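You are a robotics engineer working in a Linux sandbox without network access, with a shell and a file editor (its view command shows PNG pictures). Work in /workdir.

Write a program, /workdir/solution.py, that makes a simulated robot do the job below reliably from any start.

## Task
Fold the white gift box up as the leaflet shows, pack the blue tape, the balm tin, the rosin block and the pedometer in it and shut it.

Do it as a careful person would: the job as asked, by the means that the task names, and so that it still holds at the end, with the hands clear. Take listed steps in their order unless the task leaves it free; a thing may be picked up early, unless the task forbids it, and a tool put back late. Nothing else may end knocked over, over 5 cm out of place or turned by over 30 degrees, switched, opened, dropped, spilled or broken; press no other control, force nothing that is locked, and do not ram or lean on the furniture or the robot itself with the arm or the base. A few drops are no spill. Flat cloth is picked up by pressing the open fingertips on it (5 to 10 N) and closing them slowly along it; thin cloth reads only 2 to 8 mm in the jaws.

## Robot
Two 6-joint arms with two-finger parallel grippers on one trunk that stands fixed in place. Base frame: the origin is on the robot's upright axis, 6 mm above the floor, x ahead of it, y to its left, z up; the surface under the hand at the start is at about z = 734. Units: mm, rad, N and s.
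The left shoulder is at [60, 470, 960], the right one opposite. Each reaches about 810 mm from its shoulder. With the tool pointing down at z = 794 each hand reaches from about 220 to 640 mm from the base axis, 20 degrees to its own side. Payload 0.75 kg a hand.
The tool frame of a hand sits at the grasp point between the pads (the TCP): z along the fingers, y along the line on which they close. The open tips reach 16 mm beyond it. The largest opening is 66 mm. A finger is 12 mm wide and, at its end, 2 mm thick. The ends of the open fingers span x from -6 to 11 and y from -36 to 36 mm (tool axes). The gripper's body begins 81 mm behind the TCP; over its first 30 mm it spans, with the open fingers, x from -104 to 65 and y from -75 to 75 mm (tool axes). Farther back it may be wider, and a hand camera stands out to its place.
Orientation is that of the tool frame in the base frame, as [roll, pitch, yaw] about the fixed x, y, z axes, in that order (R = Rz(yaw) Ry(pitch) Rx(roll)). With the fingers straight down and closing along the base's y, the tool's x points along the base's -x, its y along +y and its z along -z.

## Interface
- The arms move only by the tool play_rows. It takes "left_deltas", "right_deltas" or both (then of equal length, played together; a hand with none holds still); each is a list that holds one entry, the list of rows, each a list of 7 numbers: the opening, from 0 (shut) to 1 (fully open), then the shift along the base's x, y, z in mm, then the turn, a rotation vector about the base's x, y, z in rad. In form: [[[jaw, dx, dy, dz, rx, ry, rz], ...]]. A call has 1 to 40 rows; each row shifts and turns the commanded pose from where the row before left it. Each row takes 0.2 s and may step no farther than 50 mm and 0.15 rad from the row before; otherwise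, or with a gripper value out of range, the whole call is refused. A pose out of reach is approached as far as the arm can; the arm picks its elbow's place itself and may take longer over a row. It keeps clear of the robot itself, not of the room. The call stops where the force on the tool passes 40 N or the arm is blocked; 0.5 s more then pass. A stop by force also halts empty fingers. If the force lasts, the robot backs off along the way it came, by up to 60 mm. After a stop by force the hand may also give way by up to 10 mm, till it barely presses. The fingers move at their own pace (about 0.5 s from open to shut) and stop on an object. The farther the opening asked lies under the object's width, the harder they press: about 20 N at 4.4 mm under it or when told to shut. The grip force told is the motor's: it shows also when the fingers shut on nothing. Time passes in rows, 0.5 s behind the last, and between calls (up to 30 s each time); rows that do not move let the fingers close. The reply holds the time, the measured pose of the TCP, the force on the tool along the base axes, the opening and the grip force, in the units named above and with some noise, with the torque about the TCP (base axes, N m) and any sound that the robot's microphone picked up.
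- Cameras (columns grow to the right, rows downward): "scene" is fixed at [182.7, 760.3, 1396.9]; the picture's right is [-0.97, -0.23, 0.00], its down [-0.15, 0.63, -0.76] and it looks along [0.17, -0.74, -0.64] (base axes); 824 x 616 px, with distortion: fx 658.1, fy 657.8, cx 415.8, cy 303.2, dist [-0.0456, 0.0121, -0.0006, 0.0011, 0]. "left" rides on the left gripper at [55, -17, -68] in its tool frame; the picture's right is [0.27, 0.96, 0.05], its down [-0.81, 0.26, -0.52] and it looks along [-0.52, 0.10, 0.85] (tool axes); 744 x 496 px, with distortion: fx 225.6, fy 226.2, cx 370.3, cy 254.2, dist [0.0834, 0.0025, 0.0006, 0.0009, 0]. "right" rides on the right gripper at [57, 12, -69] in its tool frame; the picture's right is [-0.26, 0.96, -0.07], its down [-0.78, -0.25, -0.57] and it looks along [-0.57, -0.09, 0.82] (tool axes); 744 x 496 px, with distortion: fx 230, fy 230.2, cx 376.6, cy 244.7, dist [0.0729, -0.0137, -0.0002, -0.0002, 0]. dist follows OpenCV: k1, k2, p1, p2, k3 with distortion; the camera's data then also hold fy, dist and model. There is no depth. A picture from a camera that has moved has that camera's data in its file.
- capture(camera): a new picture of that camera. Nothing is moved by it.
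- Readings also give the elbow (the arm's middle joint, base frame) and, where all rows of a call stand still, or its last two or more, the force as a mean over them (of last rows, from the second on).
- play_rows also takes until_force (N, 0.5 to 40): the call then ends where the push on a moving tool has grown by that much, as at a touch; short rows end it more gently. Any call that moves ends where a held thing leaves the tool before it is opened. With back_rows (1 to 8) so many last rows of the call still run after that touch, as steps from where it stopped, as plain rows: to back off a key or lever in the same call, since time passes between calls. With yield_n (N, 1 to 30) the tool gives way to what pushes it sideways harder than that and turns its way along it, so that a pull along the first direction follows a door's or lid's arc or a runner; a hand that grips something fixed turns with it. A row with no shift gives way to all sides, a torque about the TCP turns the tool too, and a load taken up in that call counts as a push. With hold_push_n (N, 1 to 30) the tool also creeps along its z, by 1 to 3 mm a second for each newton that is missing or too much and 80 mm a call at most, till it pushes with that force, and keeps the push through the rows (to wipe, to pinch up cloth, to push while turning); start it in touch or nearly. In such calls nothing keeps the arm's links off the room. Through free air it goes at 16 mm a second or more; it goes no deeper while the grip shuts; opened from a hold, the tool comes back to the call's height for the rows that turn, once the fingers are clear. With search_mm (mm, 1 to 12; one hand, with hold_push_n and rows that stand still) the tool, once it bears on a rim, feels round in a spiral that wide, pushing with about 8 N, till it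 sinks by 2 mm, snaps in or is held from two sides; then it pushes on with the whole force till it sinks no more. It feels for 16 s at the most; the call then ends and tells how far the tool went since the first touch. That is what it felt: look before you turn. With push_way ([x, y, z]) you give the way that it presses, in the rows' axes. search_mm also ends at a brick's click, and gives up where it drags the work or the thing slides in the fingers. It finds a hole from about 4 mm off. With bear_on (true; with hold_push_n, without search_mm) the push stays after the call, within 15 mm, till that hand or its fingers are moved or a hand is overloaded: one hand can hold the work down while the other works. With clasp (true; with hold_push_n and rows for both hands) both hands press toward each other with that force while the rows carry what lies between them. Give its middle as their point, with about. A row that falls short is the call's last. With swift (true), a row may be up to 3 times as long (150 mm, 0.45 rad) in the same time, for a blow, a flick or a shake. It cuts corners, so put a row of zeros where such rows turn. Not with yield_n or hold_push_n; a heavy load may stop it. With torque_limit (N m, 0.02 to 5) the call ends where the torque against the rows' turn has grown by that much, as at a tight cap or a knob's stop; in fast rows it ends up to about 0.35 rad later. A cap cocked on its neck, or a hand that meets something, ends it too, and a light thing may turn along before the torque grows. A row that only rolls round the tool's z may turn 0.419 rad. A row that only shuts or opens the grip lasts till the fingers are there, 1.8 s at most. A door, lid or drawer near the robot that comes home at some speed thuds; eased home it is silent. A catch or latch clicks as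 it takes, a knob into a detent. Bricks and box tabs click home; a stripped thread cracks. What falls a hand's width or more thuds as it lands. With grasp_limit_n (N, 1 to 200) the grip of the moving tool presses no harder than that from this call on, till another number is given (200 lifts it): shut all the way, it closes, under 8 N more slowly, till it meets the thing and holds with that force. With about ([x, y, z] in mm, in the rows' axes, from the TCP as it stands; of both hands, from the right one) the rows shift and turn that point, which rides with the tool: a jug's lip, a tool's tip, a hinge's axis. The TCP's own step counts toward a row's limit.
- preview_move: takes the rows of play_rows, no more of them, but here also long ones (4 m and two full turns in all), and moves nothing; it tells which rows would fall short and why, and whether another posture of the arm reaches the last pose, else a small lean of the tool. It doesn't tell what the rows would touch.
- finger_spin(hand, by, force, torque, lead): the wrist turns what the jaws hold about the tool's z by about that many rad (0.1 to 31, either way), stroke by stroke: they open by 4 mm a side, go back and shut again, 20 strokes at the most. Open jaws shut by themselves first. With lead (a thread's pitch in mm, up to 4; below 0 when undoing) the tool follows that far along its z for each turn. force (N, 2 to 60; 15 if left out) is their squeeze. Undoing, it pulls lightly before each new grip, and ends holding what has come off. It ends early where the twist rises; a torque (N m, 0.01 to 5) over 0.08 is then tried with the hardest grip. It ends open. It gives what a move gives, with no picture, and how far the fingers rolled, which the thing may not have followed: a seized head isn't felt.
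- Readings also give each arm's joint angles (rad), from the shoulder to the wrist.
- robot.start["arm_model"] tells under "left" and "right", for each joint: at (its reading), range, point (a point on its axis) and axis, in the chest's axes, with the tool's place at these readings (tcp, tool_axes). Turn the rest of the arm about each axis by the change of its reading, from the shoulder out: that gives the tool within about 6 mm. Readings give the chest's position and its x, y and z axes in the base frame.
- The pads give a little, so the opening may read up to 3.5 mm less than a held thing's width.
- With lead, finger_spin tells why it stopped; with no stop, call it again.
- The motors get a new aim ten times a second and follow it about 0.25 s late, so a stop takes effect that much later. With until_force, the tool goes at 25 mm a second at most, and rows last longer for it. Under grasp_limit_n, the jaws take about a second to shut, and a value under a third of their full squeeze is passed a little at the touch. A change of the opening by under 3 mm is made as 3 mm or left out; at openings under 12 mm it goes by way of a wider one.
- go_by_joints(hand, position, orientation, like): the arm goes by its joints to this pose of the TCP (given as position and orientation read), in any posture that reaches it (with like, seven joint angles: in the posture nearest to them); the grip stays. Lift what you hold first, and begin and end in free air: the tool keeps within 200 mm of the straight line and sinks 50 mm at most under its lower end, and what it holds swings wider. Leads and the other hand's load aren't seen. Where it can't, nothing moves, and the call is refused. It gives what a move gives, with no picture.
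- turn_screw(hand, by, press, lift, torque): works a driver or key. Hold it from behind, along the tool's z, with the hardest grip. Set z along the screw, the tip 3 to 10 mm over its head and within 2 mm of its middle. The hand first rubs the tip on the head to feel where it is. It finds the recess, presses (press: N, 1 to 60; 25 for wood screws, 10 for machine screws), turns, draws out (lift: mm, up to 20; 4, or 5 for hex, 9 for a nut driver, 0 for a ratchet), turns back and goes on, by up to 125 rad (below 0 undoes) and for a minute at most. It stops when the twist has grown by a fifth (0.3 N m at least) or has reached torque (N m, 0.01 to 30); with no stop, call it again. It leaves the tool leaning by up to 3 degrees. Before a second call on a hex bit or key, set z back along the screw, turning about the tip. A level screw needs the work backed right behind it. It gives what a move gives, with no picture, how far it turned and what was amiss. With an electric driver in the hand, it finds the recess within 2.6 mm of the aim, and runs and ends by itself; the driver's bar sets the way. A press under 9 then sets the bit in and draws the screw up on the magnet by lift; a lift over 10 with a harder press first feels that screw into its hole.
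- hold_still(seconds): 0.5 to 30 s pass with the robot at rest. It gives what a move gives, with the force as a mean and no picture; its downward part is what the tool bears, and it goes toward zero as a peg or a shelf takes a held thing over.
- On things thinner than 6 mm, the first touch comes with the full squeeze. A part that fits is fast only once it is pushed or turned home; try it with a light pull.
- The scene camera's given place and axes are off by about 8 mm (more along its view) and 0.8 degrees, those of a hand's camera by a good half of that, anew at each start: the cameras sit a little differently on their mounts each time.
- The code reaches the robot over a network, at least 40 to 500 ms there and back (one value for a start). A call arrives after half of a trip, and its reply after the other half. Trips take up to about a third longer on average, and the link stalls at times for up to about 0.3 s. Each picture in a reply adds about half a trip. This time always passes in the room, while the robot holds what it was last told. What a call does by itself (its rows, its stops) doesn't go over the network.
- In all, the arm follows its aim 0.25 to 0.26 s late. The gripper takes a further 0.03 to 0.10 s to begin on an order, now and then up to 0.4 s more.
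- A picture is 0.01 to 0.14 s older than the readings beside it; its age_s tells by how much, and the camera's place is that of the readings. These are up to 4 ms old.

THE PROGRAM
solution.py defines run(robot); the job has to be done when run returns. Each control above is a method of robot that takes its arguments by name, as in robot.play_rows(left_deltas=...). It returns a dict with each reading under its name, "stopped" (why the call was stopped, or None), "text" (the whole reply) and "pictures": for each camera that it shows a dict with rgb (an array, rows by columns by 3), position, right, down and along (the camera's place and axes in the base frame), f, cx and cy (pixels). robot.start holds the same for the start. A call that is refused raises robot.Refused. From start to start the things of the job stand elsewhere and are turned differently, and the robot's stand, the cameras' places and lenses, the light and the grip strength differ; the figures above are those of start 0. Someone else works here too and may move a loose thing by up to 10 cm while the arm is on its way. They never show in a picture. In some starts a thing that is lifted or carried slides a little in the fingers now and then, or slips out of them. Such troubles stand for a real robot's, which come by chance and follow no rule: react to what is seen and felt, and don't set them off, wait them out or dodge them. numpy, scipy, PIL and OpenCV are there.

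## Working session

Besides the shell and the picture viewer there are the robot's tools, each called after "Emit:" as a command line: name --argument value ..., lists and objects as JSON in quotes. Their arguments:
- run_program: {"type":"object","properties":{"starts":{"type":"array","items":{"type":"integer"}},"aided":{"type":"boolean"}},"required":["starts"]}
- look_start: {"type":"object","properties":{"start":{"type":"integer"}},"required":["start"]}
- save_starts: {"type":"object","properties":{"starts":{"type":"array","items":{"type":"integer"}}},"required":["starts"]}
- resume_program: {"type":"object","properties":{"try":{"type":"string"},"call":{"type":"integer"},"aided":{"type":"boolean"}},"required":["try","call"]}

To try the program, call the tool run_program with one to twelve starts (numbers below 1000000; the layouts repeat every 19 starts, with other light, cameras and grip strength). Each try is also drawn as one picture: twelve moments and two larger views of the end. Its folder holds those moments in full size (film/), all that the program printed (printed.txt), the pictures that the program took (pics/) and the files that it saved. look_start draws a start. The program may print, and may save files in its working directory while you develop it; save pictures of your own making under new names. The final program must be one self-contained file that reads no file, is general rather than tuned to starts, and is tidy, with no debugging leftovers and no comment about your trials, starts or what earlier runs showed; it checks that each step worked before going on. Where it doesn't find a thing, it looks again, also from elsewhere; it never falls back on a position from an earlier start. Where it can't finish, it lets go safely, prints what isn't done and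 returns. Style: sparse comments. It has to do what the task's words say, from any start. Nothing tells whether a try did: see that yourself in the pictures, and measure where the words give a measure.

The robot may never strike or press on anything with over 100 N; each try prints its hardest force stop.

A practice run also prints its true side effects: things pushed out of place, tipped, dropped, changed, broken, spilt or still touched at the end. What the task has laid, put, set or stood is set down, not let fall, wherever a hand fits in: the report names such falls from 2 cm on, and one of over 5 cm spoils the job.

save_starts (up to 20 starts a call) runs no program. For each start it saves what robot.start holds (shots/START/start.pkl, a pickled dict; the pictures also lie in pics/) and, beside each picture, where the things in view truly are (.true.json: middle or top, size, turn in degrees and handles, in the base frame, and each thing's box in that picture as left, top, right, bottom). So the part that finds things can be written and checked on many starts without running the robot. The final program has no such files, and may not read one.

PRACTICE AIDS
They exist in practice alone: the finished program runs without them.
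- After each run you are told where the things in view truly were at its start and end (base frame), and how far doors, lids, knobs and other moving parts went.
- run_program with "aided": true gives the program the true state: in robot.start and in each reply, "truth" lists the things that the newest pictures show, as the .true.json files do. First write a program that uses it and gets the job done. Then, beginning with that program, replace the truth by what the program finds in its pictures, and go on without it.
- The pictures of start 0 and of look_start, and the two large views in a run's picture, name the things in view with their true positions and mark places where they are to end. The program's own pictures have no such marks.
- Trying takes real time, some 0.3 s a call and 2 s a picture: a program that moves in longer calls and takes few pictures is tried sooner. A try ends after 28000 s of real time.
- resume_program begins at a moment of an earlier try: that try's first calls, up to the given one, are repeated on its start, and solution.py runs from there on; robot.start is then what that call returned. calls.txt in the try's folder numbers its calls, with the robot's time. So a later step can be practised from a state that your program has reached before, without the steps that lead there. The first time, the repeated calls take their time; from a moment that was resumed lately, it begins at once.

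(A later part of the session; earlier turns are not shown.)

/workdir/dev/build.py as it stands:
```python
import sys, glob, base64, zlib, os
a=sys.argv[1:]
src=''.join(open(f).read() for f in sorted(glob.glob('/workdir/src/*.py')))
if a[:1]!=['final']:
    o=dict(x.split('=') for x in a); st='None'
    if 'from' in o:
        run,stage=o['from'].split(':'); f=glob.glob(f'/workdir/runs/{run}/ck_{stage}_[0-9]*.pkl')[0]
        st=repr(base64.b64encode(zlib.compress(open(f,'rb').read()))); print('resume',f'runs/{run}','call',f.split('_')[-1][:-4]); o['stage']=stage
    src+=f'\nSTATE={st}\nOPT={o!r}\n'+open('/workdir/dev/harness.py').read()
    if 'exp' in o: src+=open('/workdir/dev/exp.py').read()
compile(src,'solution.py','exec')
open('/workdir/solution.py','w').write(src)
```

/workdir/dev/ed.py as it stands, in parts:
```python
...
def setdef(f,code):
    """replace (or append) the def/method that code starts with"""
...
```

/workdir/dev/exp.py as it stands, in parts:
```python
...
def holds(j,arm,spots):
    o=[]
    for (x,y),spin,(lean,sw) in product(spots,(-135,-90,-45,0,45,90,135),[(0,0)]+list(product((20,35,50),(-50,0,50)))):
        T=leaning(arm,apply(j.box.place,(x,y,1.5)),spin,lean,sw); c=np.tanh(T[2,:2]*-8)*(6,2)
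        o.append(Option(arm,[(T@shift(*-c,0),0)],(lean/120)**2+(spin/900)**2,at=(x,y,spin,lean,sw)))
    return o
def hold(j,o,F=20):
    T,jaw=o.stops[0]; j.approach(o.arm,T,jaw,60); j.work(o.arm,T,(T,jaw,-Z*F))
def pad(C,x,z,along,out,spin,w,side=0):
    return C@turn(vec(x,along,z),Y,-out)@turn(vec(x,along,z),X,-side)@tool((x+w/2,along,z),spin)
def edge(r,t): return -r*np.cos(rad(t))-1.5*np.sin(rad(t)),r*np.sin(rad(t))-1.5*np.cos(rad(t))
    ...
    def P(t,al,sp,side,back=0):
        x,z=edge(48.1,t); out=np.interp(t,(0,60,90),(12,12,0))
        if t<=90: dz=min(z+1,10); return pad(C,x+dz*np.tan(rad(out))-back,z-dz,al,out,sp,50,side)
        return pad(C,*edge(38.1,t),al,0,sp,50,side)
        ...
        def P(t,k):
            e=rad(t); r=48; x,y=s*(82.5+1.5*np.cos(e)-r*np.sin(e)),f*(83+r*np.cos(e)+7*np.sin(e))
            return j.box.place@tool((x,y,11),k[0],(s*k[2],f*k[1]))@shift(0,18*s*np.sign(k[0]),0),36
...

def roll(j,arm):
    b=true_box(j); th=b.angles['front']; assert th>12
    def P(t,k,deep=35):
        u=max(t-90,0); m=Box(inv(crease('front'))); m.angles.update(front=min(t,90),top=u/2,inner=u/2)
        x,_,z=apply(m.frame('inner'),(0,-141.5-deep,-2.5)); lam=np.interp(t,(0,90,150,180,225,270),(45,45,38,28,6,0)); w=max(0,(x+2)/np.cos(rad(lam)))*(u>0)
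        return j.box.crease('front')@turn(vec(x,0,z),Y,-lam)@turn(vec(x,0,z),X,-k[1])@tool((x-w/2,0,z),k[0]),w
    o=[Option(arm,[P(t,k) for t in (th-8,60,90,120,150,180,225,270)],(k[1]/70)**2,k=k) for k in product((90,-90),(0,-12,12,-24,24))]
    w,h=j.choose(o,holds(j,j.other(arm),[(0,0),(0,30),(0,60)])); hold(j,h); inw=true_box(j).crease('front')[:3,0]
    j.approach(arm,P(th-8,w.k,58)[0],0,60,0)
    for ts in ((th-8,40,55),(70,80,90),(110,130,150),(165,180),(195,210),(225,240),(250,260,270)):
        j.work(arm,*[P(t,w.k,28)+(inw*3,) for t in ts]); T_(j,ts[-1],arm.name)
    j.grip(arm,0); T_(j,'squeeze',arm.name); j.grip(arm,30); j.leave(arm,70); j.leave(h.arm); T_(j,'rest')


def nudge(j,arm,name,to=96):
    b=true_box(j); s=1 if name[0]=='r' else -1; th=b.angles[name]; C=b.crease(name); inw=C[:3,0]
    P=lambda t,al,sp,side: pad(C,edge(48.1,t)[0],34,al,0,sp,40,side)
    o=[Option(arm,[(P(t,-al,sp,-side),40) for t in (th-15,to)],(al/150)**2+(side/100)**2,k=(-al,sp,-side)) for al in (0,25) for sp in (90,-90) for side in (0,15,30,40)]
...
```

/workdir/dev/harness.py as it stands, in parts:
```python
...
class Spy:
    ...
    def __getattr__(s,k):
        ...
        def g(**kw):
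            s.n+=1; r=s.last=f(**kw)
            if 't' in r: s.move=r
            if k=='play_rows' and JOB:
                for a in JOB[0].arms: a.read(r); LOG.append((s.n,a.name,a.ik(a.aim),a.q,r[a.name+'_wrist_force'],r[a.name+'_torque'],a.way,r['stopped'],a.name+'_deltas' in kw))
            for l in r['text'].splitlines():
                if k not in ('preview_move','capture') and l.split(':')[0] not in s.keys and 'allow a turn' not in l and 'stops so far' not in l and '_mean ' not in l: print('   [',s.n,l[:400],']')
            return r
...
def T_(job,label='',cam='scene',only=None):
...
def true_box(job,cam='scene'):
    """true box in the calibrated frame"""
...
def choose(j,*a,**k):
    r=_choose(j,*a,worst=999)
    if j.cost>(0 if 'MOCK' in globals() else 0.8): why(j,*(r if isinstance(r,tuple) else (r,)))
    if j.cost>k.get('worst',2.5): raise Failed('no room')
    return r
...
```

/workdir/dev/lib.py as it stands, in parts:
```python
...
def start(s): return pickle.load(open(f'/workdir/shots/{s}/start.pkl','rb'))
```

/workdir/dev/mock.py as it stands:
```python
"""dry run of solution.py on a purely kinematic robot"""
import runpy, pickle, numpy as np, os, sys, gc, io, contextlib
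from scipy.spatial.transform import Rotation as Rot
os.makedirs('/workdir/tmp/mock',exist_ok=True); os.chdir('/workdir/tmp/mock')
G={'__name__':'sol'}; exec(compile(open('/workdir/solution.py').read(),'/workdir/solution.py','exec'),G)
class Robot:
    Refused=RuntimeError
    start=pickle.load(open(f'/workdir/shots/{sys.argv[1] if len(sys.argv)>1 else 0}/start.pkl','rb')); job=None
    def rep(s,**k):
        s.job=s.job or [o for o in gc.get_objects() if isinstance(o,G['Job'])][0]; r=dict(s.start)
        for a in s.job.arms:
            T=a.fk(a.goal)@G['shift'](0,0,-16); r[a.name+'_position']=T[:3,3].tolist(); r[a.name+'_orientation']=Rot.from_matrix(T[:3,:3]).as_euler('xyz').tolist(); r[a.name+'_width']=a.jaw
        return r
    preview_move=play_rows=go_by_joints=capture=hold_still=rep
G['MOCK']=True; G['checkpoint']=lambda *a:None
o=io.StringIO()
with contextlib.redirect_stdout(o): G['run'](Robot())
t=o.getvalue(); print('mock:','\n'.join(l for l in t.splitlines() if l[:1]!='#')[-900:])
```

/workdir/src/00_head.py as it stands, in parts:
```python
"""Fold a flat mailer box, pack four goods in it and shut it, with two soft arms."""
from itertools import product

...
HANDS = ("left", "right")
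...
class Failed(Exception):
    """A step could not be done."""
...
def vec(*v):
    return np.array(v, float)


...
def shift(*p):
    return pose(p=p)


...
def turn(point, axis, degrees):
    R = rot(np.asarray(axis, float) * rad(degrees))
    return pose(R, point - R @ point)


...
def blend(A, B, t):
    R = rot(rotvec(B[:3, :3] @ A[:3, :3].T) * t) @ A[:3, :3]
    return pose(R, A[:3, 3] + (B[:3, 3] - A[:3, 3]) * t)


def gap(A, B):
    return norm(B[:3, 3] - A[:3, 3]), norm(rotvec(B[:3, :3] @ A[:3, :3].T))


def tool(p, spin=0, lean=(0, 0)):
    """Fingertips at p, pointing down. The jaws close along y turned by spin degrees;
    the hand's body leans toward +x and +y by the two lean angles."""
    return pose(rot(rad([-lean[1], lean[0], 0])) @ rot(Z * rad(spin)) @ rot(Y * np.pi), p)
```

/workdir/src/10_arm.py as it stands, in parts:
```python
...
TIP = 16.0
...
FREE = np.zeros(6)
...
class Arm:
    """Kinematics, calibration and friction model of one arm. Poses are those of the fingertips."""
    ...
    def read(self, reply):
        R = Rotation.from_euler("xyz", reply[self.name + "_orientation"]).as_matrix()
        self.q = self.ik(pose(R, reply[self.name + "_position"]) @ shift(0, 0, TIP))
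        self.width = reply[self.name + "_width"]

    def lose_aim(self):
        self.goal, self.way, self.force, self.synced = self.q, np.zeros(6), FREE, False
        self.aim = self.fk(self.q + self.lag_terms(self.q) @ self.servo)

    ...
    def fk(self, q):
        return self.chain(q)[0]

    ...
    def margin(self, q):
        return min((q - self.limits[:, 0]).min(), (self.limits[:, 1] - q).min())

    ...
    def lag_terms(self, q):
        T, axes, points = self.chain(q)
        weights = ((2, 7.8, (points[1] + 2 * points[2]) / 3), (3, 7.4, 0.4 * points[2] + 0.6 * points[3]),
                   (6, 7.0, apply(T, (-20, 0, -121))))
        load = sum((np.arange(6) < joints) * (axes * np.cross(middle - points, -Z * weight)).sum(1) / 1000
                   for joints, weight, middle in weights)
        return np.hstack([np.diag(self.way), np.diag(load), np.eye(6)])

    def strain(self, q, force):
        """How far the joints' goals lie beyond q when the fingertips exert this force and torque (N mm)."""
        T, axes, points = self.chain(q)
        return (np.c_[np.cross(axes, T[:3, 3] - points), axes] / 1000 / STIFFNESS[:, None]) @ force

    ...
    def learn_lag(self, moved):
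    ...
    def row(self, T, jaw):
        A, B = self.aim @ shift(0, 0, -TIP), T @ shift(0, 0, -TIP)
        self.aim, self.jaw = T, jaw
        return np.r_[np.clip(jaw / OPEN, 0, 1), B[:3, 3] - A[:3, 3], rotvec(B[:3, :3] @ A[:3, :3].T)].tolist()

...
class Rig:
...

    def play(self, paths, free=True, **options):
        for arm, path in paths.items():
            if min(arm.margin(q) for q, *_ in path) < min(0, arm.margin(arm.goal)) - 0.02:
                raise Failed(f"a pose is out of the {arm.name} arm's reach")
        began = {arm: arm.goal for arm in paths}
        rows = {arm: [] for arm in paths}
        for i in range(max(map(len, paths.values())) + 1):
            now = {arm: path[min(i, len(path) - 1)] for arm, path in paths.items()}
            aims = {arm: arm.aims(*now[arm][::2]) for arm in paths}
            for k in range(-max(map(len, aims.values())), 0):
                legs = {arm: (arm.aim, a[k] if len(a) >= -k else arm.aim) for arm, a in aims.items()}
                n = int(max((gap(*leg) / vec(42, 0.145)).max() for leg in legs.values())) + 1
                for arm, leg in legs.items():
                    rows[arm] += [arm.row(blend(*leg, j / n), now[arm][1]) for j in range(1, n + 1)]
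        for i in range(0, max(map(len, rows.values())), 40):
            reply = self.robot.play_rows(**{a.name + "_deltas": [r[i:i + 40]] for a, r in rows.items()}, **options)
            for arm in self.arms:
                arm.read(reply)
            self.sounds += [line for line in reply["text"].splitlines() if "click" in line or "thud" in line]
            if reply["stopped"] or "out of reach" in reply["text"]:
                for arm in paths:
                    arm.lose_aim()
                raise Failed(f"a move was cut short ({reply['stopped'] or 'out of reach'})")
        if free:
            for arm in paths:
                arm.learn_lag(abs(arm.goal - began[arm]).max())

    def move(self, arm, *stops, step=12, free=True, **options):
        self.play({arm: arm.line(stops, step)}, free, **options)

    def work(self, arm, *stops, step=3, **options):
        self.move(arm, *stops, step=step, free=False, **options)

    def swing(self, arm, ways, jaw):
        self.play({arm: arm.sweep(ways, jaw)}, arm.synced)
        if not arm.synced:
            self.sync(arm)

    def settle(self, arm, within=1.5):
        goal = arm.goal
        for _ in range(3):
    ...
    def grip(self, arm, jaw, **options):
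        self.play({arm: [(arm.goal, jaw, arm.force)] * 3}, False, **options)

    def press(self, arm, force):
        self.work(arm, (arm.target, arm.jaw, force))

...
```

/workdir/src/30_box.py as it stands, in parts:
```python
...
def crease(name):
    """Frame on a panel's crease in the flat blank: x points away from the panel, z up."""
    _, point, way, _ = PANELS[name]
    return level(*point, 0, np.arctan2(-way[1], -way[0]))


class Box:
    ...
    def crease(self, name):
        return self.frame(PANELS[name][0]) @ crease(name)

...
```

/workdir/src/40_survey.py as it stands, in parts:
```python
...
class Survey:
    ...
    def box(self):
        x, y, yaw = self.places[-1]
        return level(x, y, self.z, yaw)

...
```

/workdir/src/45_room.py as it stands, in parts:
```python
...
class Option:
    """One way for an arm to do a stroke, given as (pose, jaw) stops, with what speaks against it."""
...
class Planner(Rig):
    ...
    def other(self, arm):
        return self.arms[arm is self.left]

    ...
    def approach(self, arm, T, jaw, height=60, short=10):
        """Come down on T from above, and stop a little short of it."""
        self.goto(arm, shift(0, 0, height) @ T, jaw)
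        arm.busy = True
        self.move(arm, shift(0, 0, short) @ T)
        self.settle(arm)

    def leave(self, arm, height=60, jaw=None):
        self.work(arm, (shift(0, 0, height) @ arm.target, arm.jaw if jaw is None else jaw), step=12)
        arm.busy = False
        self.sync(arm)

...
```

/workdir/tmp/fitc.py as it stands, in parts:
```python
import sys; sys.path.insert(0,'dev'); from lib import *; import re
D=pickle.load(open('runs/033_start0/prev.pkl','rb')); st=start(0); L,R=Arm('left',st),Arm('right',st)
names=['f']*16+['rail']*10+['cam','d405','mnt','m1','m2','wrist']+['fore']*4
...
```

Emit:
resume_program --try "runs/038_start0" --call 268 --aided true

```text
start 0: the program ran to its end; ended at 745 s after 46 calls; force stops 0; side effects: lifter box is still touched; lifter box front is still touched; lifter box inner is still touched; picture: runs/039_start0/film.png
truly, at the start (base frame, mm): white gift box middle [390.0, 57.0, 735.0], turned -14.0 degrees; blue tape middle [272.0, -260.0, 748.0], turned 16.0 degrees; white gift box inside top [391.0, 58.0, 737.0], turned -14.0 degrees; balm tin middle [288.0, -204.0, 748.0], turned -5.0 degrees; rosin block middle [359.0, -218.0, 748.0], turned 115.0 degrees; pedometer middle [374.0, -292.0, 747.0], turned 23.0 degrees; white gift box left front ear middle [261.0, -28.0, 735.0], turned to -0.0 degrees (shut 90.0, open 0.0); white gift box front wall middle [364.0, -51.0, 735.0], turned to -0.0 degrees (shut 90.0, open 0.0); white gift box left side middle [288.0, 81.0, 735.0], turned to 0.0 degrees (shut 90.0, open 0.0); white gift box wall top middle [358.0, -78.0, 735.0], turned to -0.0 degrees (shut 90.0, open 0.0); white gift box inner wall middle [352.0, -104.0,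 735.0], turned to 0.0 degrees (shut 90.0, open 0.0); gift goods tray middle [313.0, -247.0, 739.0], turned -92.0 degrees; white gift box right front ear middle [467.0, -77.0, 735.0], turned to -0.0 degrees (shut 90.0, open 0.0); white gift box left back ear middle [314.0, 188.0, 735.0], turned to 0.0 degrees (shut 90.0, open 0.0); white gift box right side middle [493.0, 32.0, 735.0], turned to 0.0 degrees (shut 90.0, open 0.0); white gift box back wall middle [416.0, 164.0, 735.0], turned to -0.0 degrees (shut 90.0, open 0.0)
truly, at the end (base frame, mm): white gift box middle [367.0, 91.0, 735.0], turned 9.0 degrees; blue tape middle [272.0, -260.0, 748.0], turned 16.0 degrees; white gift box inside top [367.0, 93.0, 737.0], turned 9.0 degrees; balm tin middle [288.0, -204.0, 748.0], turned -5.0 degrees; rosin block middle [359.0, -218.0, 748.0], turned 115.0 degrees; white gift box wall top middle [380.0, 9.0, 784.0], turned to 70.2 degrees (shut 90.0, open 0.0); white gift box inner wall middle [379.0, 15.0, 762.0], turned to 101.9 degrees (shut 90.0, open 0.0); white gift box front wall middle [380.0, 6.0, 759.0], turned to 90.5 degrees (shut 90.0, open 0.0); white gift box back wall middle [350.0, 201.0, 735.0], turned to 0.0 degrees (shut 90.0, open 0.0); white gift box right front ear middle [432.0, 17.0, 760.0], turned to 91.2 degrees (shut 90.0, open 0.0); white gift box left front ear middle [327.0, 1.0, 760.0], turned to 91.2 degrees (shut 90.0, open 0.0); white gift box left back ear middle [264.0, 186.0, 759.0], turned to -10.1 degrees (shut 90.0, open 0.0); white gift box right side middle [448.0, 104.0, 759.0], turned to 88.1 degrees (shut 90.0, open 0.0); white gift box left side middle [286.0, 78.0, 759.0], turned to 88.1 degrees (shut 90.0, open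 0.0); white gift box right back ear middle [438.0, 213.0, 759.0], turned to -13.2 degrees (shut 90.0, open 0.0); white gift box lid middle [334.0, 305.0, 735.0], turned to -0.0 degrees (shut 90.0, open 0.0)
truly, parts that move: white gift box left front ear turns from 90 (shut) to 0 (open) degrees: -0 at the start, -0 to 99.1 on the way, 91.2 at the end; white gift box front wall turns from 90 (shut) to 0 (open) degrees: -0 at the start, -0 to 90.9 on the way, 90.5 at the end; white gift box left side turns from 90 (shut) to 0 (open) degrees: 0 at the start, 0 to 92 on the way, 88.1 at the end; white gift box wall top turns from 90 (shut) to 0 (open) degrees: -0 at the start, -0.1 to 70.2 on the way, 70.2 at the end; white gift box inner wall turns from 90 (shut) to 0 (open) degrees: 0 at the start, 0 to 101.9 on the way, 101.9 at the end; white gift box right front ear turns from 90 (shut) to 0 (open) degrees: -0 at the start, -0 to 99.5 on the way, 91.2 at the end; white gift box left back ear turns from 90 (shut) to 0 (open) degrees: 0 at the start, -10.2 to 0 on the way, -10.1 at the end; white gift box right side turns from 90 (shut) to 0 (open) degrees: 0 at the start, 0 to 92 on the way, 88.1 at the end
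#278 pinch: Rb=-13 Rf=86 Rs=91 Lf=85 Ls=79 Rw=1 B(368,89,735,8,0) l(82,51,23.7)e(-0,1,-1)w2g20F(-1,-1,1)5
#280 20: F=19 B=-2 B(368,84,764,9,19) r(-1,-105,0.7)e(-1,-1,-1)w0g16F(1,0,-20)24
#282 45: F=43 Rs=90 B(371,66,794,9,43) r(-1,-105,0.7)e(-1,-2,-1)w0g16F(1,0,-20)22
#291 rest: F=22 Rs=88 B=-0 B(368,88,735,8,0) l(84,50,74.8)e(0,0,0)w30g0F(0,0,0)9 r(1,-103,74.2)e(0,1,1)w0g16F(0,-0,-1)8
#303 55: I=5 T=6 F=50 Lb=-10 B(367,90,735,9,0) r(-1,-135,66.4)e(-1,1,-0)w0g16F(-0,1,1)10
#305 90: F=84 Lf=88 Rf=89 B(367,91,735,9,0) r(-0,-88,83.3)e(-0,1,0)w0g16F(2,4,-1)16
#307 150: I=13 T=31 F=91 Rf=98 Lf=95 B(367,91,735,9,0) r(2,-73,64.7)e(2,2,6)w36g0F(1,1,-4)18
#309 180: T=46 I=23 Lf=98 Ls=81 B(367,91,735,9,0) r(2,-67,54.6)e(2,4,9)w39g0F(1,1,-5)18
#311 210: T=66 Ls=85 B(367,91,735,9,0) r(2,-66,47.3)e(2,6,12)w36g4F(2,2,-7)21
#313 240: T=62 I=47 Ls=86 B(367,91,735,9,0) r(3,-69,43.0)e(3,7,17)w29g7F(2,4,-11)17
   [ 314 stopped in row 6 (right hand): the held thing left the tool; the commanded pose is now the measured one ]
File "e3:946 > <lambda>:943 > roll:994 > work:286 > move:283 > play:277 Failed('a move was cut short (stopped in row 6 (right hand): the held thing left
```

```bash
cd /workdir && dev/p <<'EOF'
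sub('dev/exp.py',"""    for ts in ((th-8,40,55),(70,80,90),(110,130,150),(165,180),(195,210),(225,240),(250,260,270)):
        j.work(arm,*[P(t,w.k,28)+(inw*3,) for t in ts]); T_(j,ts[-1],arm.name)
    j.grip(arm,0); T_(j,'squeeze',arm.name); j.grip(arm,30); j.leave(arm,70); j.leave(h.arm); T_(j,'rest')""",
"""    for ts in ((th-8,40,55,70,80,90,110,130,150),(165,180,195,210,225)):
        j.work(arm,*[P(t,w.k,32)+(inw*3-Z*np.interp(t,(90,150,210),(0,4,8)),) for t in ts]); T_(j,ts[-1],arm.name)
    shut=lambda w,**k: j.robot.play_rows(**{arm.name+'_deltas':[[arm.row(arm.aim,w)]*2]},**k)
    shut(0); T_(j,'squeeze',arm.name)
    E=lambda z: pad(j.box.crease('front'),3.5,z,0,0,w.k[0],0)
    j.work(arm,(E(14),0)); T_(j,'centre',arm.name)
    j.work(arm,(E(10),0,-Z*10)); T_(j,'down',arm.name)
    shut(30); T_(j,'open',arm.name); j.leave(arm,70); j.leave(h.arm); T_(j,'rest')""")
EOF
python3 dev/build.py exp=e3 from=039_start0:front && python3 dev/mock.py
```

```text
resume runs/039_start0 call 291
mock: cost 0.07 | r j1 0.13 q3 1.3 room 46 (-90, 0) | l j4 0.39 q3 0.6 room 73 (0, 60, 0, 20, -50) | apart 26
```

Emit:
resume_program --try "runs/039_start0" --call 291 --aided true

```text
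start 0: the program ran to its end; ended at 754 s after 28 calls; force stops 0; side effects: none; picture: runs/040_start0/film.png
truly, at the start (base frame, mm): white gift box middle [390.0, 57.0, 735.0], turned -14.0 degrees; blue tape middle [272.0, -260.0, 748.0], turned 16.0 degrees; white gift box inside top [391.0, 58.0, 737.0], turned -14.0 degrees; balm tin middle [288.0, -204.0, 748.0], turned -5.0 degrees; rosin block middle [359.0, -218.0, 748.0], turned 115.0 degrees; pedometer middle [374.0, -292.0, 747.0], turned 23.0 degrees; white gift box left front ear middle [261.0, -28.0, 735.0], turned to -0.0 degrees (shut 90.0, open 0.0); white gift box front wall middle [364.0, -51.0, 735.0], turned to -0.0 degrees (shut 90.0, open 0.0); white gift box left side middle [288.0, 81.0, 735.0], turned to 0.0 degrees (shut 90.0, open 0.0); white gift box wall top middle [358.0, -78.0, 735.0], turned to -0.0 degrees (shut 90.0, open 0.0); white gift box inner wall middle [352.0, -104.0, 735.0], turned to 0.0 degrees (shut 90.0, open 0.0); gift goods tray middle [313.0, -247.0, 739.0], turned -92.0 degrees; white gift box right front ear middle [467.0, -77.0, 735.0], turned to -0.0 degrees (shut 90.0, open 0.0); white gift box left back ear middle [314.0, 188.0, 735.0], turned to 0.0 degrees (shut 90.0, open 0.0); white gift box right side middle [493.0, 32.0, 735.0], turned to 0.0 degrees (shut 90.0, open 0.0); white gift box back wall middle [416.0, 164.0, 735.0], turned to -0.0 degrees (shut 90.0, open 0.0)
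truly, at the end (base frame, mm): white gift box middle [366.0, 92.0, 735.0], turned 8.0 degrees; blue tape middle [272.0, -260.0, 748.0], turned 16.0 degrees; white gift box inside top [366.0, 93.0, 737.0], turned 8.0 degrees; balm tin middle [288.0, -204.0, 748.0], turned -5.0 degrees; rosin block middle [359.0, -218.0, 748.0], turned 115.0 degrees; pedometer middle [374.0, -292.0, 747.0], turned 23.0 degrees; white gift box inner wall middle [380.0, -4.0, 793.0], turned to 35.4 degrees (shut 90.0, open 0.0); white gift box wall top middle [383.0, -23.0, 776.0], turned to 56.0 degrees (shut 90.0, open 0.0); white gift box back wall middle [350.0, 201.0, 735.0], turned to -0.0 degrees (shut 90.0, open 0.0); white gift box front wall middle [381.0, -9.0, 754.0], turned to 50.5 degrees (shut 90.0, open 0.0); white gift box right front ear middle [431.0, 15.0, 760.0], turned to 86.5 degrees (shut 90.0, open 0.0); white gift box left front ear middle [322.0, -1.0, 764.0], turned to 85.3 degrees (shut 90.0, open 0.0); white gift box right side middle [448.0, 104.0, 759.0], turned to 87.5 degrees (shut 90.0, open 0.0); white gift box right back ear middle [438.0, 213.0, 759.0], turned to -13.2 degrees (shut 90.0, open 0.0); white gift box left side middle [281.0, 79.0, 759.0], turned to 79.6 degrees (shut 90.0, open 0.0); white gift box left back ear middle [261.0, 187.0, 758.0], turned to -10.1 degrees (shut 90.0, open 0.0)
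truly, parts that move: white gift box left front ear turns from 90 (shut) to 0 (open) degrees: -0 at the start, -0 to 96.3 on the way, 85.3 at the end; white gift box front wall turns from 90 (shut) to 0 (open) degrees: -0 at the start, -0 to 90.8 on the way, 50.5 at the end; white gift box left side turns from 90 (shut) to 0 (open) degrees: 0 at the start, 0 to 90.1 on the way, 79.6 at the end; white gift box wall top turns from 90 (shut) to 0 (open) degrees: -0 at the start, -0.1 to 97.4 on the way, 56 at the end; white gift box inner wall turns from 90 (shut) to 0 (open) degrees: 0 at the start, 0 to 63.1 on the way, 35.4 at the end; white gift box right front ear turns from 90 (shut) to 0 (open) degrees: -0 at the start, -0 to 96.5 on the way, 86.5 at the end; white gift box left back ear turns from 90 (shut) to 0 (open) degrees: 0 at the start, -10.2 to 0 on the way, -10.1 at the end; white gift box right side turns from 90 (shut) to 0 (open) degrees: 0 at the start, 0 to 90.8 on the way, 87.5 at the end
#304 150: I=13 T=38 F=91 Rf=96 Lf=96 Rs=86 Rb=-13 Lb=-10 Ls=79 B(367,89,735,8,0) r(2,-72,61.0)e(2,1,1)w39g1F(-1,0,-4)16
#306 225: T=97 I=36 F=88 Lf=90 Rf=90 Ls=90 Rs=90 B(367,89,735,8,0) r(-2,-70,25.2)e(-2,2,-3)w32g2F(0,1,-5)20
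#308 squeeze: I=62 B(367,90,735,8,0) r(-1,-77,22.9)e(-1,-4,-5)w18g20F(-1,6,-6)18
#310 centre:  B(367,90,735,8,0) r(-1,-77,23.1)e(-1,6,9)w18g20F(4,0,-7)27
#312 down: T=96 B(367,90,735,8,0) r(-1,-76,22.7)e(-1,7,13)w18g20F(4,0,-19)30
   [ 313 right hand out of reach, approached as far as the arm can: row 1 (row 1: the arm can't take that pose from this posture; short by 0.0 mm and 0.07 rad) ]
#314 open: T=94 I=55 B(367,90,735,8,0) r(-1,-77,23.2)e(-1,6,13)w30g1F(4,0,-20)9
#319 rest: I=35 T=56 F=50 Rf=86 Lf=85 Rs=88 Ls=80 B(366,92,735,8,0) l(0,53,63.7)e(0,0,0)w0g16F(0,0,0)9 r(2,-78,105.7)e(-0,-0,-0)w30g0F(1,1,-0)26
```

```bash
cd /workdir && dev/p <<'EOF'
sub('dev/exp.py',"""    shut(0); T_(j,'squeeze',arm.name)
    E=lambda z: pad(j.box.crease('front'),3.5,z,0,0,w.k[0],0)
    j.work(arm,(E(14),0)); T_(j,'centre',arm.name)
    j.work(arm,(E(10),0,-Z*10)); T_(j,'down',arm.name)""",
"""    E=lambda z,x=3.5: pad(j.box.crease('front'),x,z,0,4,w.k[0],0)
    j.work(arm,(E(27,12),arm.jaw)); T_(j,'relax',arm.name)
    shut(0); T_(j,'squeeze',arm.name)
    j.work(arm,(E(28),0,Z*3)); T_(j,'centre',arm.name)
    j.work(arm,(E(26),0,-Z*8)); T_(j,'down',arm.name); j.press(arm,FREE)""","(0,4,8)","(0,4,6)")
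setdef('src/10_arm.py','''
    def play(self, paths, free=True, **options):
        for arm, path in paths.items():
            if min(arm.margin(q) for q, *_ in path) < min(0, arm.margin(arm.goal)) - 0.02:
                raise Failed(f"a pose is out of the {arm.name} arm's reach")
        began = {arm: arm.goal for arm in paths}
        ahead, last = [], {arm: arm.aim for arm in paths}
        for i in range(max(map(len, paths.values())) + 1):
            now = {arm: path[min(i, len(path) - 1)] for arm, path in paths.items()}
            aims = {arm: arm.aims(*now[arm][::2]) for arm in paths}
            for k in range(-max(map(len, aims.values())), 0):
                first, last = last, {arm: a[k] if len(a) >= -k else last[arm] for arm, a in aims.items()}
                n = int(max((gap(first[arm], last[arm]) / vec(42, 0.145)).max() for arm in paths)) + 1
                ahead += [{arm: (blend(first[arm], last[arm], j / n), now[arm][1]) for arm in paths}
                          for j in range(1, n + 1)]
        while ahead:
            ahead = self.send(ahead[:40], options) + ahead[40:]
        for arm in paths:
            if free and arm.synced:
                arm.learn_lag(abs(arm.goal - began[arm]).max())

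    def send(self, aims, options):
        """Play aims and give back those still to do: card that snaps through in the jaws ends a call early."""
        rows = {arm.name + "_deltas": [[arm.row(*aim[arm]) for aim in aims]] for arm in aims[0]}
        reply = self.robot.play_rows(**rows, **options)
        for arm in self.arms:
            arm.read(reply)
        self.sounds += [line for line in reply["text"].splitlines() if "click" in line or "thud" in line]
        snapped = re.search(r"row (\\d+) \\((\\w+) hand\\): the held thing left", reply["text"])
        if snapped:
            arm = self.arms[HANDS.index(snapped[2])]
            arm.aim, arm.synced = arm.fk(arm.q), False
            rest = aims[int(snapped[1]) - 1:]
            return [{a: (blend(a.fk(a.q), T, 0.5), jaw) for a, (T, jaw) in rest[0].items()}] + rest
        if reply["stopped"] or "out of reach" in reply["text"]:
            for arm in aims[0]:
                arm.lose_aim()
            raise Failed(f"a move was cut short ({reply['stopped'] or 'out of reach'})")
        return []
''')
sub('src/00_head.py','from itertools import product','import re\nfrom itertools import product')
EOF
python3 dev/build.py exp=e3 from=039_start0:front && python3 dev/mock.py
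```

```text
resume runs/039_start0 call 291
mock: cost 0.07 | r j1 0.13 q3 1.3 room 46 (-90, 0) | l j4 0.39 q3 0.6 room 73 (0, 60, 0, 20, -50) | apart 26
```

Emit:
resume_program --try "runs/039_start0" --call 291 --aided true

```text
start 0: the program ran to its end; ended at 757 s after 31 calls; force stops 0; side effects: none; picture: runs/041_start0/film.png
truly, at the start (base frame, mm): white gift box middle [390.0, 57.0, 735.0], turned -14.0 degrees; blue tape middle [272.0, -260.0, 748.0], turned 16.0 degrees; white gift box inside top [391.0, 58.0, 737.0], turned -14.0 degrees; balm tin middle [288.0, -204.0, 748.0], turned -5.0 degrees; rosin block middle [359.0, -218.0, 748.0], turned 115.0 degrees; pedometer middle [374.0, -292.0, 747.0], turned 23.0 degrees; white gift box left front ear middle [261.0, -28.0, 735.0], turned to -0.0 degrees (shut 90.0, open 0.0); white gift box front wall middle [364.0, -51.0, 735.0], turned to -0.0 degrees (shut 90.0, open 0.0); white gift box left side middle [288.0, 81.0, 735.0], turned to 0.0 degrees (shut 90.0, open 0.0); white gift box wall top middle [358.0, -78.0, 735.0], turned to -0.0 degrees (shut 90.0, open 0.0); white gift box inner wall middle [352.0, -104.0, 735.0], turned to 0.0 degrees (shut 90.0, open 0.0); gift goods tray middle [313.0, -247.0, 739.0], turned -92.0 degrees; white gift box right front ear middle [467.0, -77.0, 735.0], turned to -0.0 degrees (shut 90.0, open 0.0); white gift box left back ear middle [314.0, 188.0, 735.0], turned to 0.0 degrees (shut 90.0, open 0.0); white gift box right side middle [493.0, 32.0, 735.0], turned to 0.0 degrees (shut 90.0, open 0.0); white gift box back wall middle [416.0, 164.0, 735.0], turned to -0.0 degrees (shut 90.0, open 0.0)
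truly, at the end (base frame, mm): white gift box middle [368.0, 96.0, 735.0], turned 9.0 degrees; blue tape middle [272.0, -260.0, 748.0], turned 16.0 degrees; white gift box inside top [368.0, 98.0, 737.0], turned 9.0 degrees; balm tin middle [288.0, -204.0, 748.0], turned -5.0 degrees; rosin block middle [359.0, -218.0, 748.0], turned 115.0 degrees; pedometer middle [374.0, -292.0, 747.0], turned 23.0 degrees; white gift box inner wall middle [383.0, 2.0, 794.0], turned to 34.8 degrees (shut 90.0, open 0.0); white gift box wall top middle [386.0, -18.0, 776.0], turned to 56.3 degrees (shut 90.0, open 0.0); white gift box front wall middle [384.0, -4.0, 754.0], turned to 51.4 degrees (shut 90.0, open 0.0); white gift box left front ear middle [325.0, 3.0, 764.0], turned to 85.3 degrees (shut 90.0, open 0.0); white gift box right front ear middle [434.0, 20.0, 760.0], turned to 86.6 degrees (shut 90.0, open 0.0); white gift box right side middle [450.0, 109.0, 759.0], turned to 87.5 degrees (shut 90.0, open 0.0); white gift box back wall middle [351.0, 205.0, 735.0], turned to -0.0 degrees (shut 90.0, open 0.0); white gift box left side middle [284.0, 83.0, 759.0], turned to 79.6 degrees (shut 90.0, open 0.0); white gift box right back ear middle [439.0, 218.0, 759.0], turned to -13.2 degrees (shut 90.0, open 0.0); white gift box left back ear middle [262.0, 191.0, 758.0], turned to -10.1 degrees (shut 90.0, open 0.0)
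truly, parts that move: white gift box left front ear turns from 90 (shut) to 0 (open) degrees: -0 at the start, -0 to 96.5 on the way, 85.3 at the end; white gift box front wall turns from 90 (shut) to 0 (open) degrees: -0 at the start, -0 to 90.8 on the way, 51.4 at the end; white gift box left side turns from 90 (shut) to 0 (open) degrees: 0 at the start, 0 to 90.1 on the way, 79.6 at the end; white gift box wall top turns from 90 (shut) to 0 (open) degrees: -0 at the start, -0 to 97.1 on the way, 56.3 at the end; white gift box inner wall turns from 90 (shut) to 0 (open) degrees: 0 at the start, 0 to 62.5 on the way, 34.8 at the end; white gift box right front ear turns from 90 (shut) to 0 (open) degrees: -0 at the start, -0 to 96.2 on the way, 86.6 at the end; white gift box left back ear turns from 90 (shut) to 0 (open) degrees: 0 at the start, -10.1 to 0 on the way, -10.1 at the end; white gift box right side turns from 90 (shut) to 0 (open) degrees: 0 at the start, 0 to 90.2 on the way, 87.5 at the end
#303 150: I=13 T=39 F=91 Rf=96 Lf=96 Rs=87 Rb=-13 Lb=-10 Ls=79 B(367,90,735,8,0) r(1,-71,60.5)e(1,2,1)w39g1F(-0,-1,-3)17
   [ 304 stopped in row 16 (right hand): the held thing left the tool; the commanded pose is now the measured one ]
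#306 225: T=97 I=33 F=89 Lf=90 Rf=90 Ls=90 Rs=90 B(367,90,735,8,0) r(-2,-69,26.2)e(-2,3,-2)w34g2F(1,2,-5)15
#308 relax: T=95 I=27 F=87 B(368,89,735,8,0) r(-0,-71,33.5)e(-0,4,6)w34g2F(2,-1,-4)19
#310 squeeze: T=97 F=90 I=60 B(369,93,736,9,0) r(3,-75,34.4)e(3,-0,7)w14g20F(1,3,-6)22
#312 centre: F=89 I=62 B=2 B(369,92,738,9,2) r(3,-75,40.2)e(3,8,12)w14g20F(3,0,-6)32
#314 down: B=-0 B(368,87,735,8,0) r(0,-82,33.7)e(0,2,8)w14g20F(1,-1,-13)8
#317 open: T=76 I=43 F=84 Ls=88 Rs=88 B(370,89,735,9,0) r(5,-79,41.3)e(5,4,15)w30g0F(1,2,-10)5
#322 rest: I=35 T=56 F=51 Lf=85 Rf=87 Ls=80 B(368,96,735,9,0) l(8,46,79.3)e(0,0,0)w0g16F(0,0,0)6 r(3,-82,105.0)e(-1,-1,-2)w30g0F(-1,-1,2)18
```

```bash
cd /workdir && cat dev/lib.py; cat > tmp/wr.py <<'EOF'
import sys; sys.path.insert(0,'/workdir/dev')
from lib import *
import pickle,glob
np.set_printoptions(precision=2,suppress=True,linewidth=200)
st=pickle.load(open('/workdir/shots/0/start.pkl','rb')); arms={n:Arm(n,st) for n in HANDS}
for name in HANDS:
    a=arms[name]; D=[];T=[];L=[]
    for r in (26,28,29,30,31,38,39):
        for n,nm,qa,q,f,t,way,stop,used in pickle.load(open(f'/workdir/runs/0{r}_start0/servo.pkl','rb')):
            if stop: break
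            if nm!=name or not used: continue
            D.append(qa-q); T.append(a.strain(q,np.r_[f,np.array(t)*1000]+np.r_[0,0,0,np.cross(-a.fk(q)[:3,2]*16,f)])); L.append(np.diag(a.lag_terms(q)[:,6:12]))
    D,T,L=map(np.array,(D,T,L)); print(name,len(D))
    for j in range(6):
        A=np.c_[T[:,j],L[:,j],np.ones(len(D))]; w=np.ones(len(D))
        for _ in range(8):
            c=np.linalg.lstsq(A*w[:,None],D[:,j]*w,rcond=None)[0]; r=D[:,j]-A@c; w=1/np.sqrt(1+(r/0.001)**2)
        print(j,c*[1,1000,1000],'med',np.median(abs(r))*1000,'p90',np.percentile(abs(r),90)*1000)
EOF
python3 tmp/wr.py
```

```text
import glob, pickle, numpy as np
exec(''.join(open(f).read() for f in sorted(glob.glob('/workdir/src/*.py'))))
np.set_printoptions(precision=1,suppress=True,linewidth=200)
def start(s): return pickle.load(open(f'/workdir/shots/{s}/start.pkl','rb'))
left 158
0 [-1.55  0.   -0.18] med 1.9046985399883454 p90 5.486187438206544
1 [ -1.11  -1.11 -12.55] med 11.896082334238532 p90 24.05615840811796
2 [-0.5   0.36 -5.94] med 3.1068071302775913 p90 9.010473113803364
3 [ -0.73 -16.24   0.33] med 2.4547034631238347 p90 7.799494232217245
4 [ -0.03 -11.8    0.1 ] med 4.185129185491415 p90 11.343065170263566
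5 [-1.83  2.11  1.09] med 3.389628112485981 p90 8.051615726622677
right 143
0 [-1.28  0.    0.25] med 2.0693031363913983 p90 7.285400719235008
1 [ -1.    10.02 -99.88] med 11.85506506988014 p90 28.898425957435567
2 [-0.43 -2.04 -0.13] med 2.9547453962140113 p90 8.633215001760961
3 [-0.78 -7.56 -0.39] med 3.3637485447710285 p90 8.999414925149686
4 [ -0.02 -11.05   2.44] med 5.262101991735168 p90 10.706450370483307
5 [-1.51 46.47 -0.86] med 4.2461011712853685 p90 11.58493427758174
```

```bash
cd /workdir && dev/p <<'EOF'
sub('src/10_arm.py',"""            arm.aim, arm.synced = arm.fk(arm.q), False
""","""            arm.aim = arm.fk(arm.q)
            self.anchor(arm)
""")
setdef('src/10_arm.py','''
    def anchor(self, arm):
        """Rows are relative, so give the robot one absolute aim. It refuses close to the other hand."""
        T = arm.aim @ shift(0, 0, -TIP)
        angles = Rotation.from_matrix(T[:3, :3]).as_euler("xyz")
        try:
            arm.read(self.robot.go_by_joints(hand=arm.name, position=T[:3, 3].tolist(), orientation=angles.tolist()))
            arm.synced = True
        except self.robot.Refused:
            arm.synced = False

    def sync(self, arm):
        self.anchor(arm)
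        if arm.synced:
            arm.goal, arm.way = arm.q, np.zeros(6)
''')
sub('dev/exp.py',"""    for ts in ((th-8,40,55,70,80,90,110,130,150),(165,180,195,210,225)):
        j.work(arm,*[P(t,w.k,32)+(inw*3-Z*np.interp(t,(90,150,210),(0,4,6)),) for t in ts]); T_(j,ts[-1],arm.name)""",
"""    for ts in ((th-8,40,55,70,80,90,110,130,150),(165,180),(195,210),(220,230)):
        j.work(arm,*[P(t,w.k,np.interp(t,(150,180,210,230),(37,33,27,24)))+(inw*3-Z*np.interp(t,(90,150,200,230),(0,4,7,5)),) for t in ts]); T_(j,ts[-1],arm.name)""",
"    j.work(arm,(E(27,12),arm.jaw)); T_(j,'relax',arm.name)\n","",
"(E(28),0,Z*3)","(E(26),0)","(E(26),0,-Z*8)","(E(26),0,-Z*14)")
sub('dev/harness.py',"s.n+=1; r=s.last=f(**kw)","""s.n+=1
            try: r=s.last=f(**kw)
            except s.Refused as e: print('   [',s.n,k,'refused',str(e)[:150],']'); raise""")
EOF
python3 dev/build.py exp=e3 from=039_start0:front && python3 dev/mock.py
```

```text
resume runs/039_start0 call 291
mock: cost 0.07 | r j1 0.13 q3 1.3 room 46 (-90, 0) | l j4 0.39 q3 0.6 room 73 (0, 60, 0, 20, -50) | apart 26
```

Emit:
resume_program --try "runs/039_start0" --call 291 --aided true

```text
start 0: the program ran to its end; ended at 763 s after 36 calls; force stops 0; side effects: none; picture: runs/042_start0/film.png
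truly, at the start (base frame, mm): white gift box middle [390.0, 57.0, 735.0], turned -14.0 degrees; blue tape middle [272.0, -260.0, 748.0], turned 16.0 degrees; white gift box inside top [391.0, 58.0, 737.0], turned -14.0 degrees; balm tin middle [288.0, -204.0, 748.0], turned -5.0 degrees; rosin block middle [359.0, -218.0, 748.0], turned 115.0 degrees; pedometer middle [374.0, -292.0, 747.0], turned 23.0 degrees; white gift box left front ear middle [261.0, -28.0, 735.0], turned to -0.0 degrees (shut 90.0, open 0.0); white gift box front wall middle [364.0, -51.0, 735.0], turned to -0.0 degrees (shut 90.0, open 0.0); white gift box left side middle [288.0, 81.0, 735.0], turned to 0.0 degrees (shut 90.0, open 0.0); white gift box wall top middle [358.0, -78.0, 735.0], turned to -0.0 degrees (shut 90.0, open 0.0); white gift box inner wall middle [352.0, -104.0, 735.0], turned to 0.0 degrees (shut 90.0, open 0.0); gift goods tray middle [313.0, -247.0, 739.0], turned -92.0 degrees; white gift box right front ear middle [467.0, -77.0, 735.0], turned to -0.0 degrees (shut 90.0, open 0.0); white gift box left back ear middle [314.0, 188.0, 735.0], turned to 0.0 degrees (shut 90.0, open 0.0); white gift box right side middle [493.0, 32.0, 735.0], turned to 0.0 degrees (shut 90.0, open 0.0); white gift box back wall middle [416.0, 164.0, 735.0], turned to -0.0 degrees (shut 90.0, open 0.0)
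truly, at the end (base frame, mm): white gift box middle [367.0, 89.0, 735.0], turned 9.0 degrees; blue tape middle [272.0, -260.0, 748.0], turned 16.0 degrees; white gift box inside top [367.0, 91.0, 737.0], turned 9.0 degrees; balm tin middle [288.0, -204.0, 748.0], turned -5.0 degrees; rosin block middle [359.0, -218.0, 748.0], turned 115.0 degrees; pedometer middle [374.0, -292.0, 747.0], turned 23.0 degrees; white gift box inner wall middle [382.0, -6.0, 793.0], turned to 34.8 degrees (shut 90.0, open 0.0); white gift box wall top middle [385.0, -25.0, 776.0], turned to 56.9 degrees (shut 90.0, open 0.0); white gift box front wall middle [383.0, -12.0, 754.0], turned to 51.2 degrees (shut 90.0, open 0.0); white gift box left front ear middle [324.0, -4.0, 764.0], turned to 85.3 degrees (shut 90.0, open 0.0); white gift box right front ear middle [433.0, 13.0, 760.0], turned to 86.6 degrees (shut 90.0, open 0.0); white gift box back wall middle [351.0, 199.0, 735.0], turned to -0.0 degrees (shut 90.0, open 0.0); white gift box right side middle [449.0, 101.0, 759.0], turned to 87.5 degrees (shut 90.0, open 0.0); white gift box right back ear middle [439.0, 211.0, 759.0], turned to -13.2 degrees (shut 90.0, open 0.0); white gift box left side middle [282.0, 76.0, 759.0], turned to 79.6 degrees (shut 90.0, open 0.0); white gift box left back ear middle [261.0, 184.0, 758.0], turned to -10.1 degrees (shut 90.0, open 0.0)
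truly, parts that move: white gift box left front ear turns from 90 (shut) to 0 (open) degrees: -0 at the start, -0 to 97.6 on the way, 85.3 at the end; white gift box front wall turns from 90 (shut) to 0 (open) degrees: -0 at the start, -0 to 90.7 on the way, 51.2 at the end; white gift box left side turns from 90 (shut) to 0 (open) degrees: 0 at the start, 0 to 90 on the way, 79.6 at the end; white gift box wall top turns from 90 (shut) to 0 (open) degrees: -0 at the start, -0 to 97.3 on the way, 56.9 at the end; white gift box inner wall turns from 90 (shut) to 0 (open) degrees: 0 at the start, 0 to 62.2 on the way, 34.8 at the end; white gift box right front ear turns from 90 (shut) to 0 (open) degrees: -0 at the start, -0 to 93.2 on the way, 86.6 at the end; white gift box left back ear turns from 90 (shut) to 0 (open) degrees: 0 at the start, -10.1 to 0 on the way, -10.1 at the end; white gift box right side turns from 90 (shut) to 0 (open) degrees: 0 at the start, 0 to 90.1 on the way, 87.5 at the end
#305 150: I=13 T=39 F=91 Rf=93 Lf=96 Rb=-13 Rs=87 Lb=-10 Ls=79 B(366,90,735,8,0) r(0,-69,61.6)e(0,2,1)w46g1F(-0,-0,-4)16
#307 180: T=59 I=24 Rf=92 Ls=83 B(366,90,735,8,0) r(-1,-66,45.6)e(-1,2,1)w46g2F(1,1,-5)17
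#309 210: T=91 F=88 Lf=91 Rs=89 Ls=89 B(366,90,735,8,0) r(-1,-70,35.0)e(-1,2,-1)w34g0F(0,1,-5)21
   [ 310 stopped in row 4 (right hand): the held thing left the tool; the commanded pose is now the measured one ]
#313 230: T=97 I=37 F=90 Lf=90 Rf=90 B(367,90,735,9,0) r(-2,-73,31.5)e(-2,3,-1)w24g5F(0,3,-4)18
#315 squeeze: I=60 B(367,92,735,9,0) r(0,-76,31.2)e(0,0,-1)w15g20F(-1,4,-5)13
#317 centre:  B(367,90,735,9,0) r(-1,-79,31.4)e(-1,5,5)w15g20F(2,-1,-3)26
#319 down: I=62 B(367,90,735,9,0) r(-1,-79,30.8)e(-1,5,5)w15g20F(1,-1,-17)27
#322 open: T=85 I=47 F=86 B(367,89,735,9,0) r(1,-78,34.9)e(1,5,9)w31g0F(2,0,-6)3
#327 rest: I=35 T=57 F=51 Lf=85 Rf=87 Rs=88 Ls=80 B(367,89,735,9,0) l(8,46,79.7)e(0,0,0)w0g15F(0,0,0)7 r(0,-83,95.1)e(0,0,0)w30g0F(0,0,-0)8
```

```bash
cd /workdir && dev/p <<'EOF'
sub('src/10_arm.py','''        snapped = re.search(r"row (\\d+) \\((\\w+) hand\\): the held thing left", reply["text"])
        if snapped:
            arm = self.arms[HANDS.index(snapped[2])]
            arm.aim = arm.fk(arm.q)
            self.anchor(arm)
            rest = aims[int(snapped[1]) - 1:]
            return [{a: (blend(a.fk(a.q), T, 0.5), jaw) for a, (T, jaw) in rest[0].items()}] + rest
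        if reply["stopped"] or "out of reach" in reply["text"]:
            for arm in aims[0]:
''','''        snapped = re.search(r"row (\\d+) \\((\\w+) hand\\): the held thing left", reply["text"])
        if snapped:
            rest = [{**{arm: (arm.aim, arm.jaw) for arm in self.arms}, **aim} for aim in aims[int(snapped[1]) - 1:]]
            for arm in self.arms:
                arm.aim, arm.synced = arm.fk(arm.q), False
            self.anchor(self.arms[HANDS.index(snapped[2])])
            return [{a: (blend(a.aim, T, t), jaw) for a, (T, jaw) in rest[0].items()} for t in (0.4, 0.7)] + rest
        if reply["stopped"] or "out of reach" in reply["text"]:
            for arm in self.arms:
''')
setdef('dev/exp.py','''
def roll(j,arm):
    b=true_box(j); th=b.angles['front']; assert th>12
    def P(x,z,lam,w,k): return j.box.crease('front')@turn(vec(x,0,z),Y,-lam)@turn(vec(x,0,z),X,-k[1])@tool((x-w/2,0,z),k[0]),w
    up=[(*edge(r,t),45,0,0) for r,t in ((112,th-8),(88,th-8),(88,40),(88,55),(88,70),(88,90))]
    over=[(17,84,42,26,2),(33,72,38,44,4),(39,54,27,46,5),(38,38,14,41,6),(33,24,6,35,6),(28,14,3,30,4),(26,6,2,28,2)]
    o=[Option(arm,[P(*s[:4],k) for s in up[1::2]+over],(k[1]/70)**2,k=k) for k in product((90,-90),(0,-12,12,-24,24))]
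    w,h=j.choose(o,holds(j,j.other(arm),[(0,0),(0,30),(0,60)])); hold(j,h); inw=true_box(j).crease('front')[:3,0]
    j.approach(arm,*P(*up[0][:4],w.k),60,0)
    for ss in (up+over[:4],over[4:]):
        j.work(arm,*[P(*s[:4],w.k)+(inw*3-Z*s[4],) for s in ss],step=4); T_(j,ss[-1][1],arm.name)
    shut=lambda w,**k: j.robot.play_rows(**{arm.name+'_deltas':[[arm.row(arm.aim,w)]*2]},**k)
    shut(0); T_(j,'squeeze',arm.name)
    j.work(arm,P(3.5,6,2,0,w.k)+(inw*3,)); T_(j,'centre',arm.name)
    j.robot.hold_still(seconds=5); T_(j,'wait',arm.name)
    shut(30); T_(j,'open',arm.name); j.leave(arm,70); j.leave(h.arm); T_(j,'rest')
''')
EOF
python3 dev/build.py exp=e3 from=039_start0:front && python3 dev/mock.py
```

```text
resume runs/039_start0 call 291
mock: cost 0.11 | r j1 0.12 q3 1.3 room 46 (-90, 0) | l j4 0.39 q3 0.6 room 73 (0, 60, 0, 20, -50) | apart 27
```

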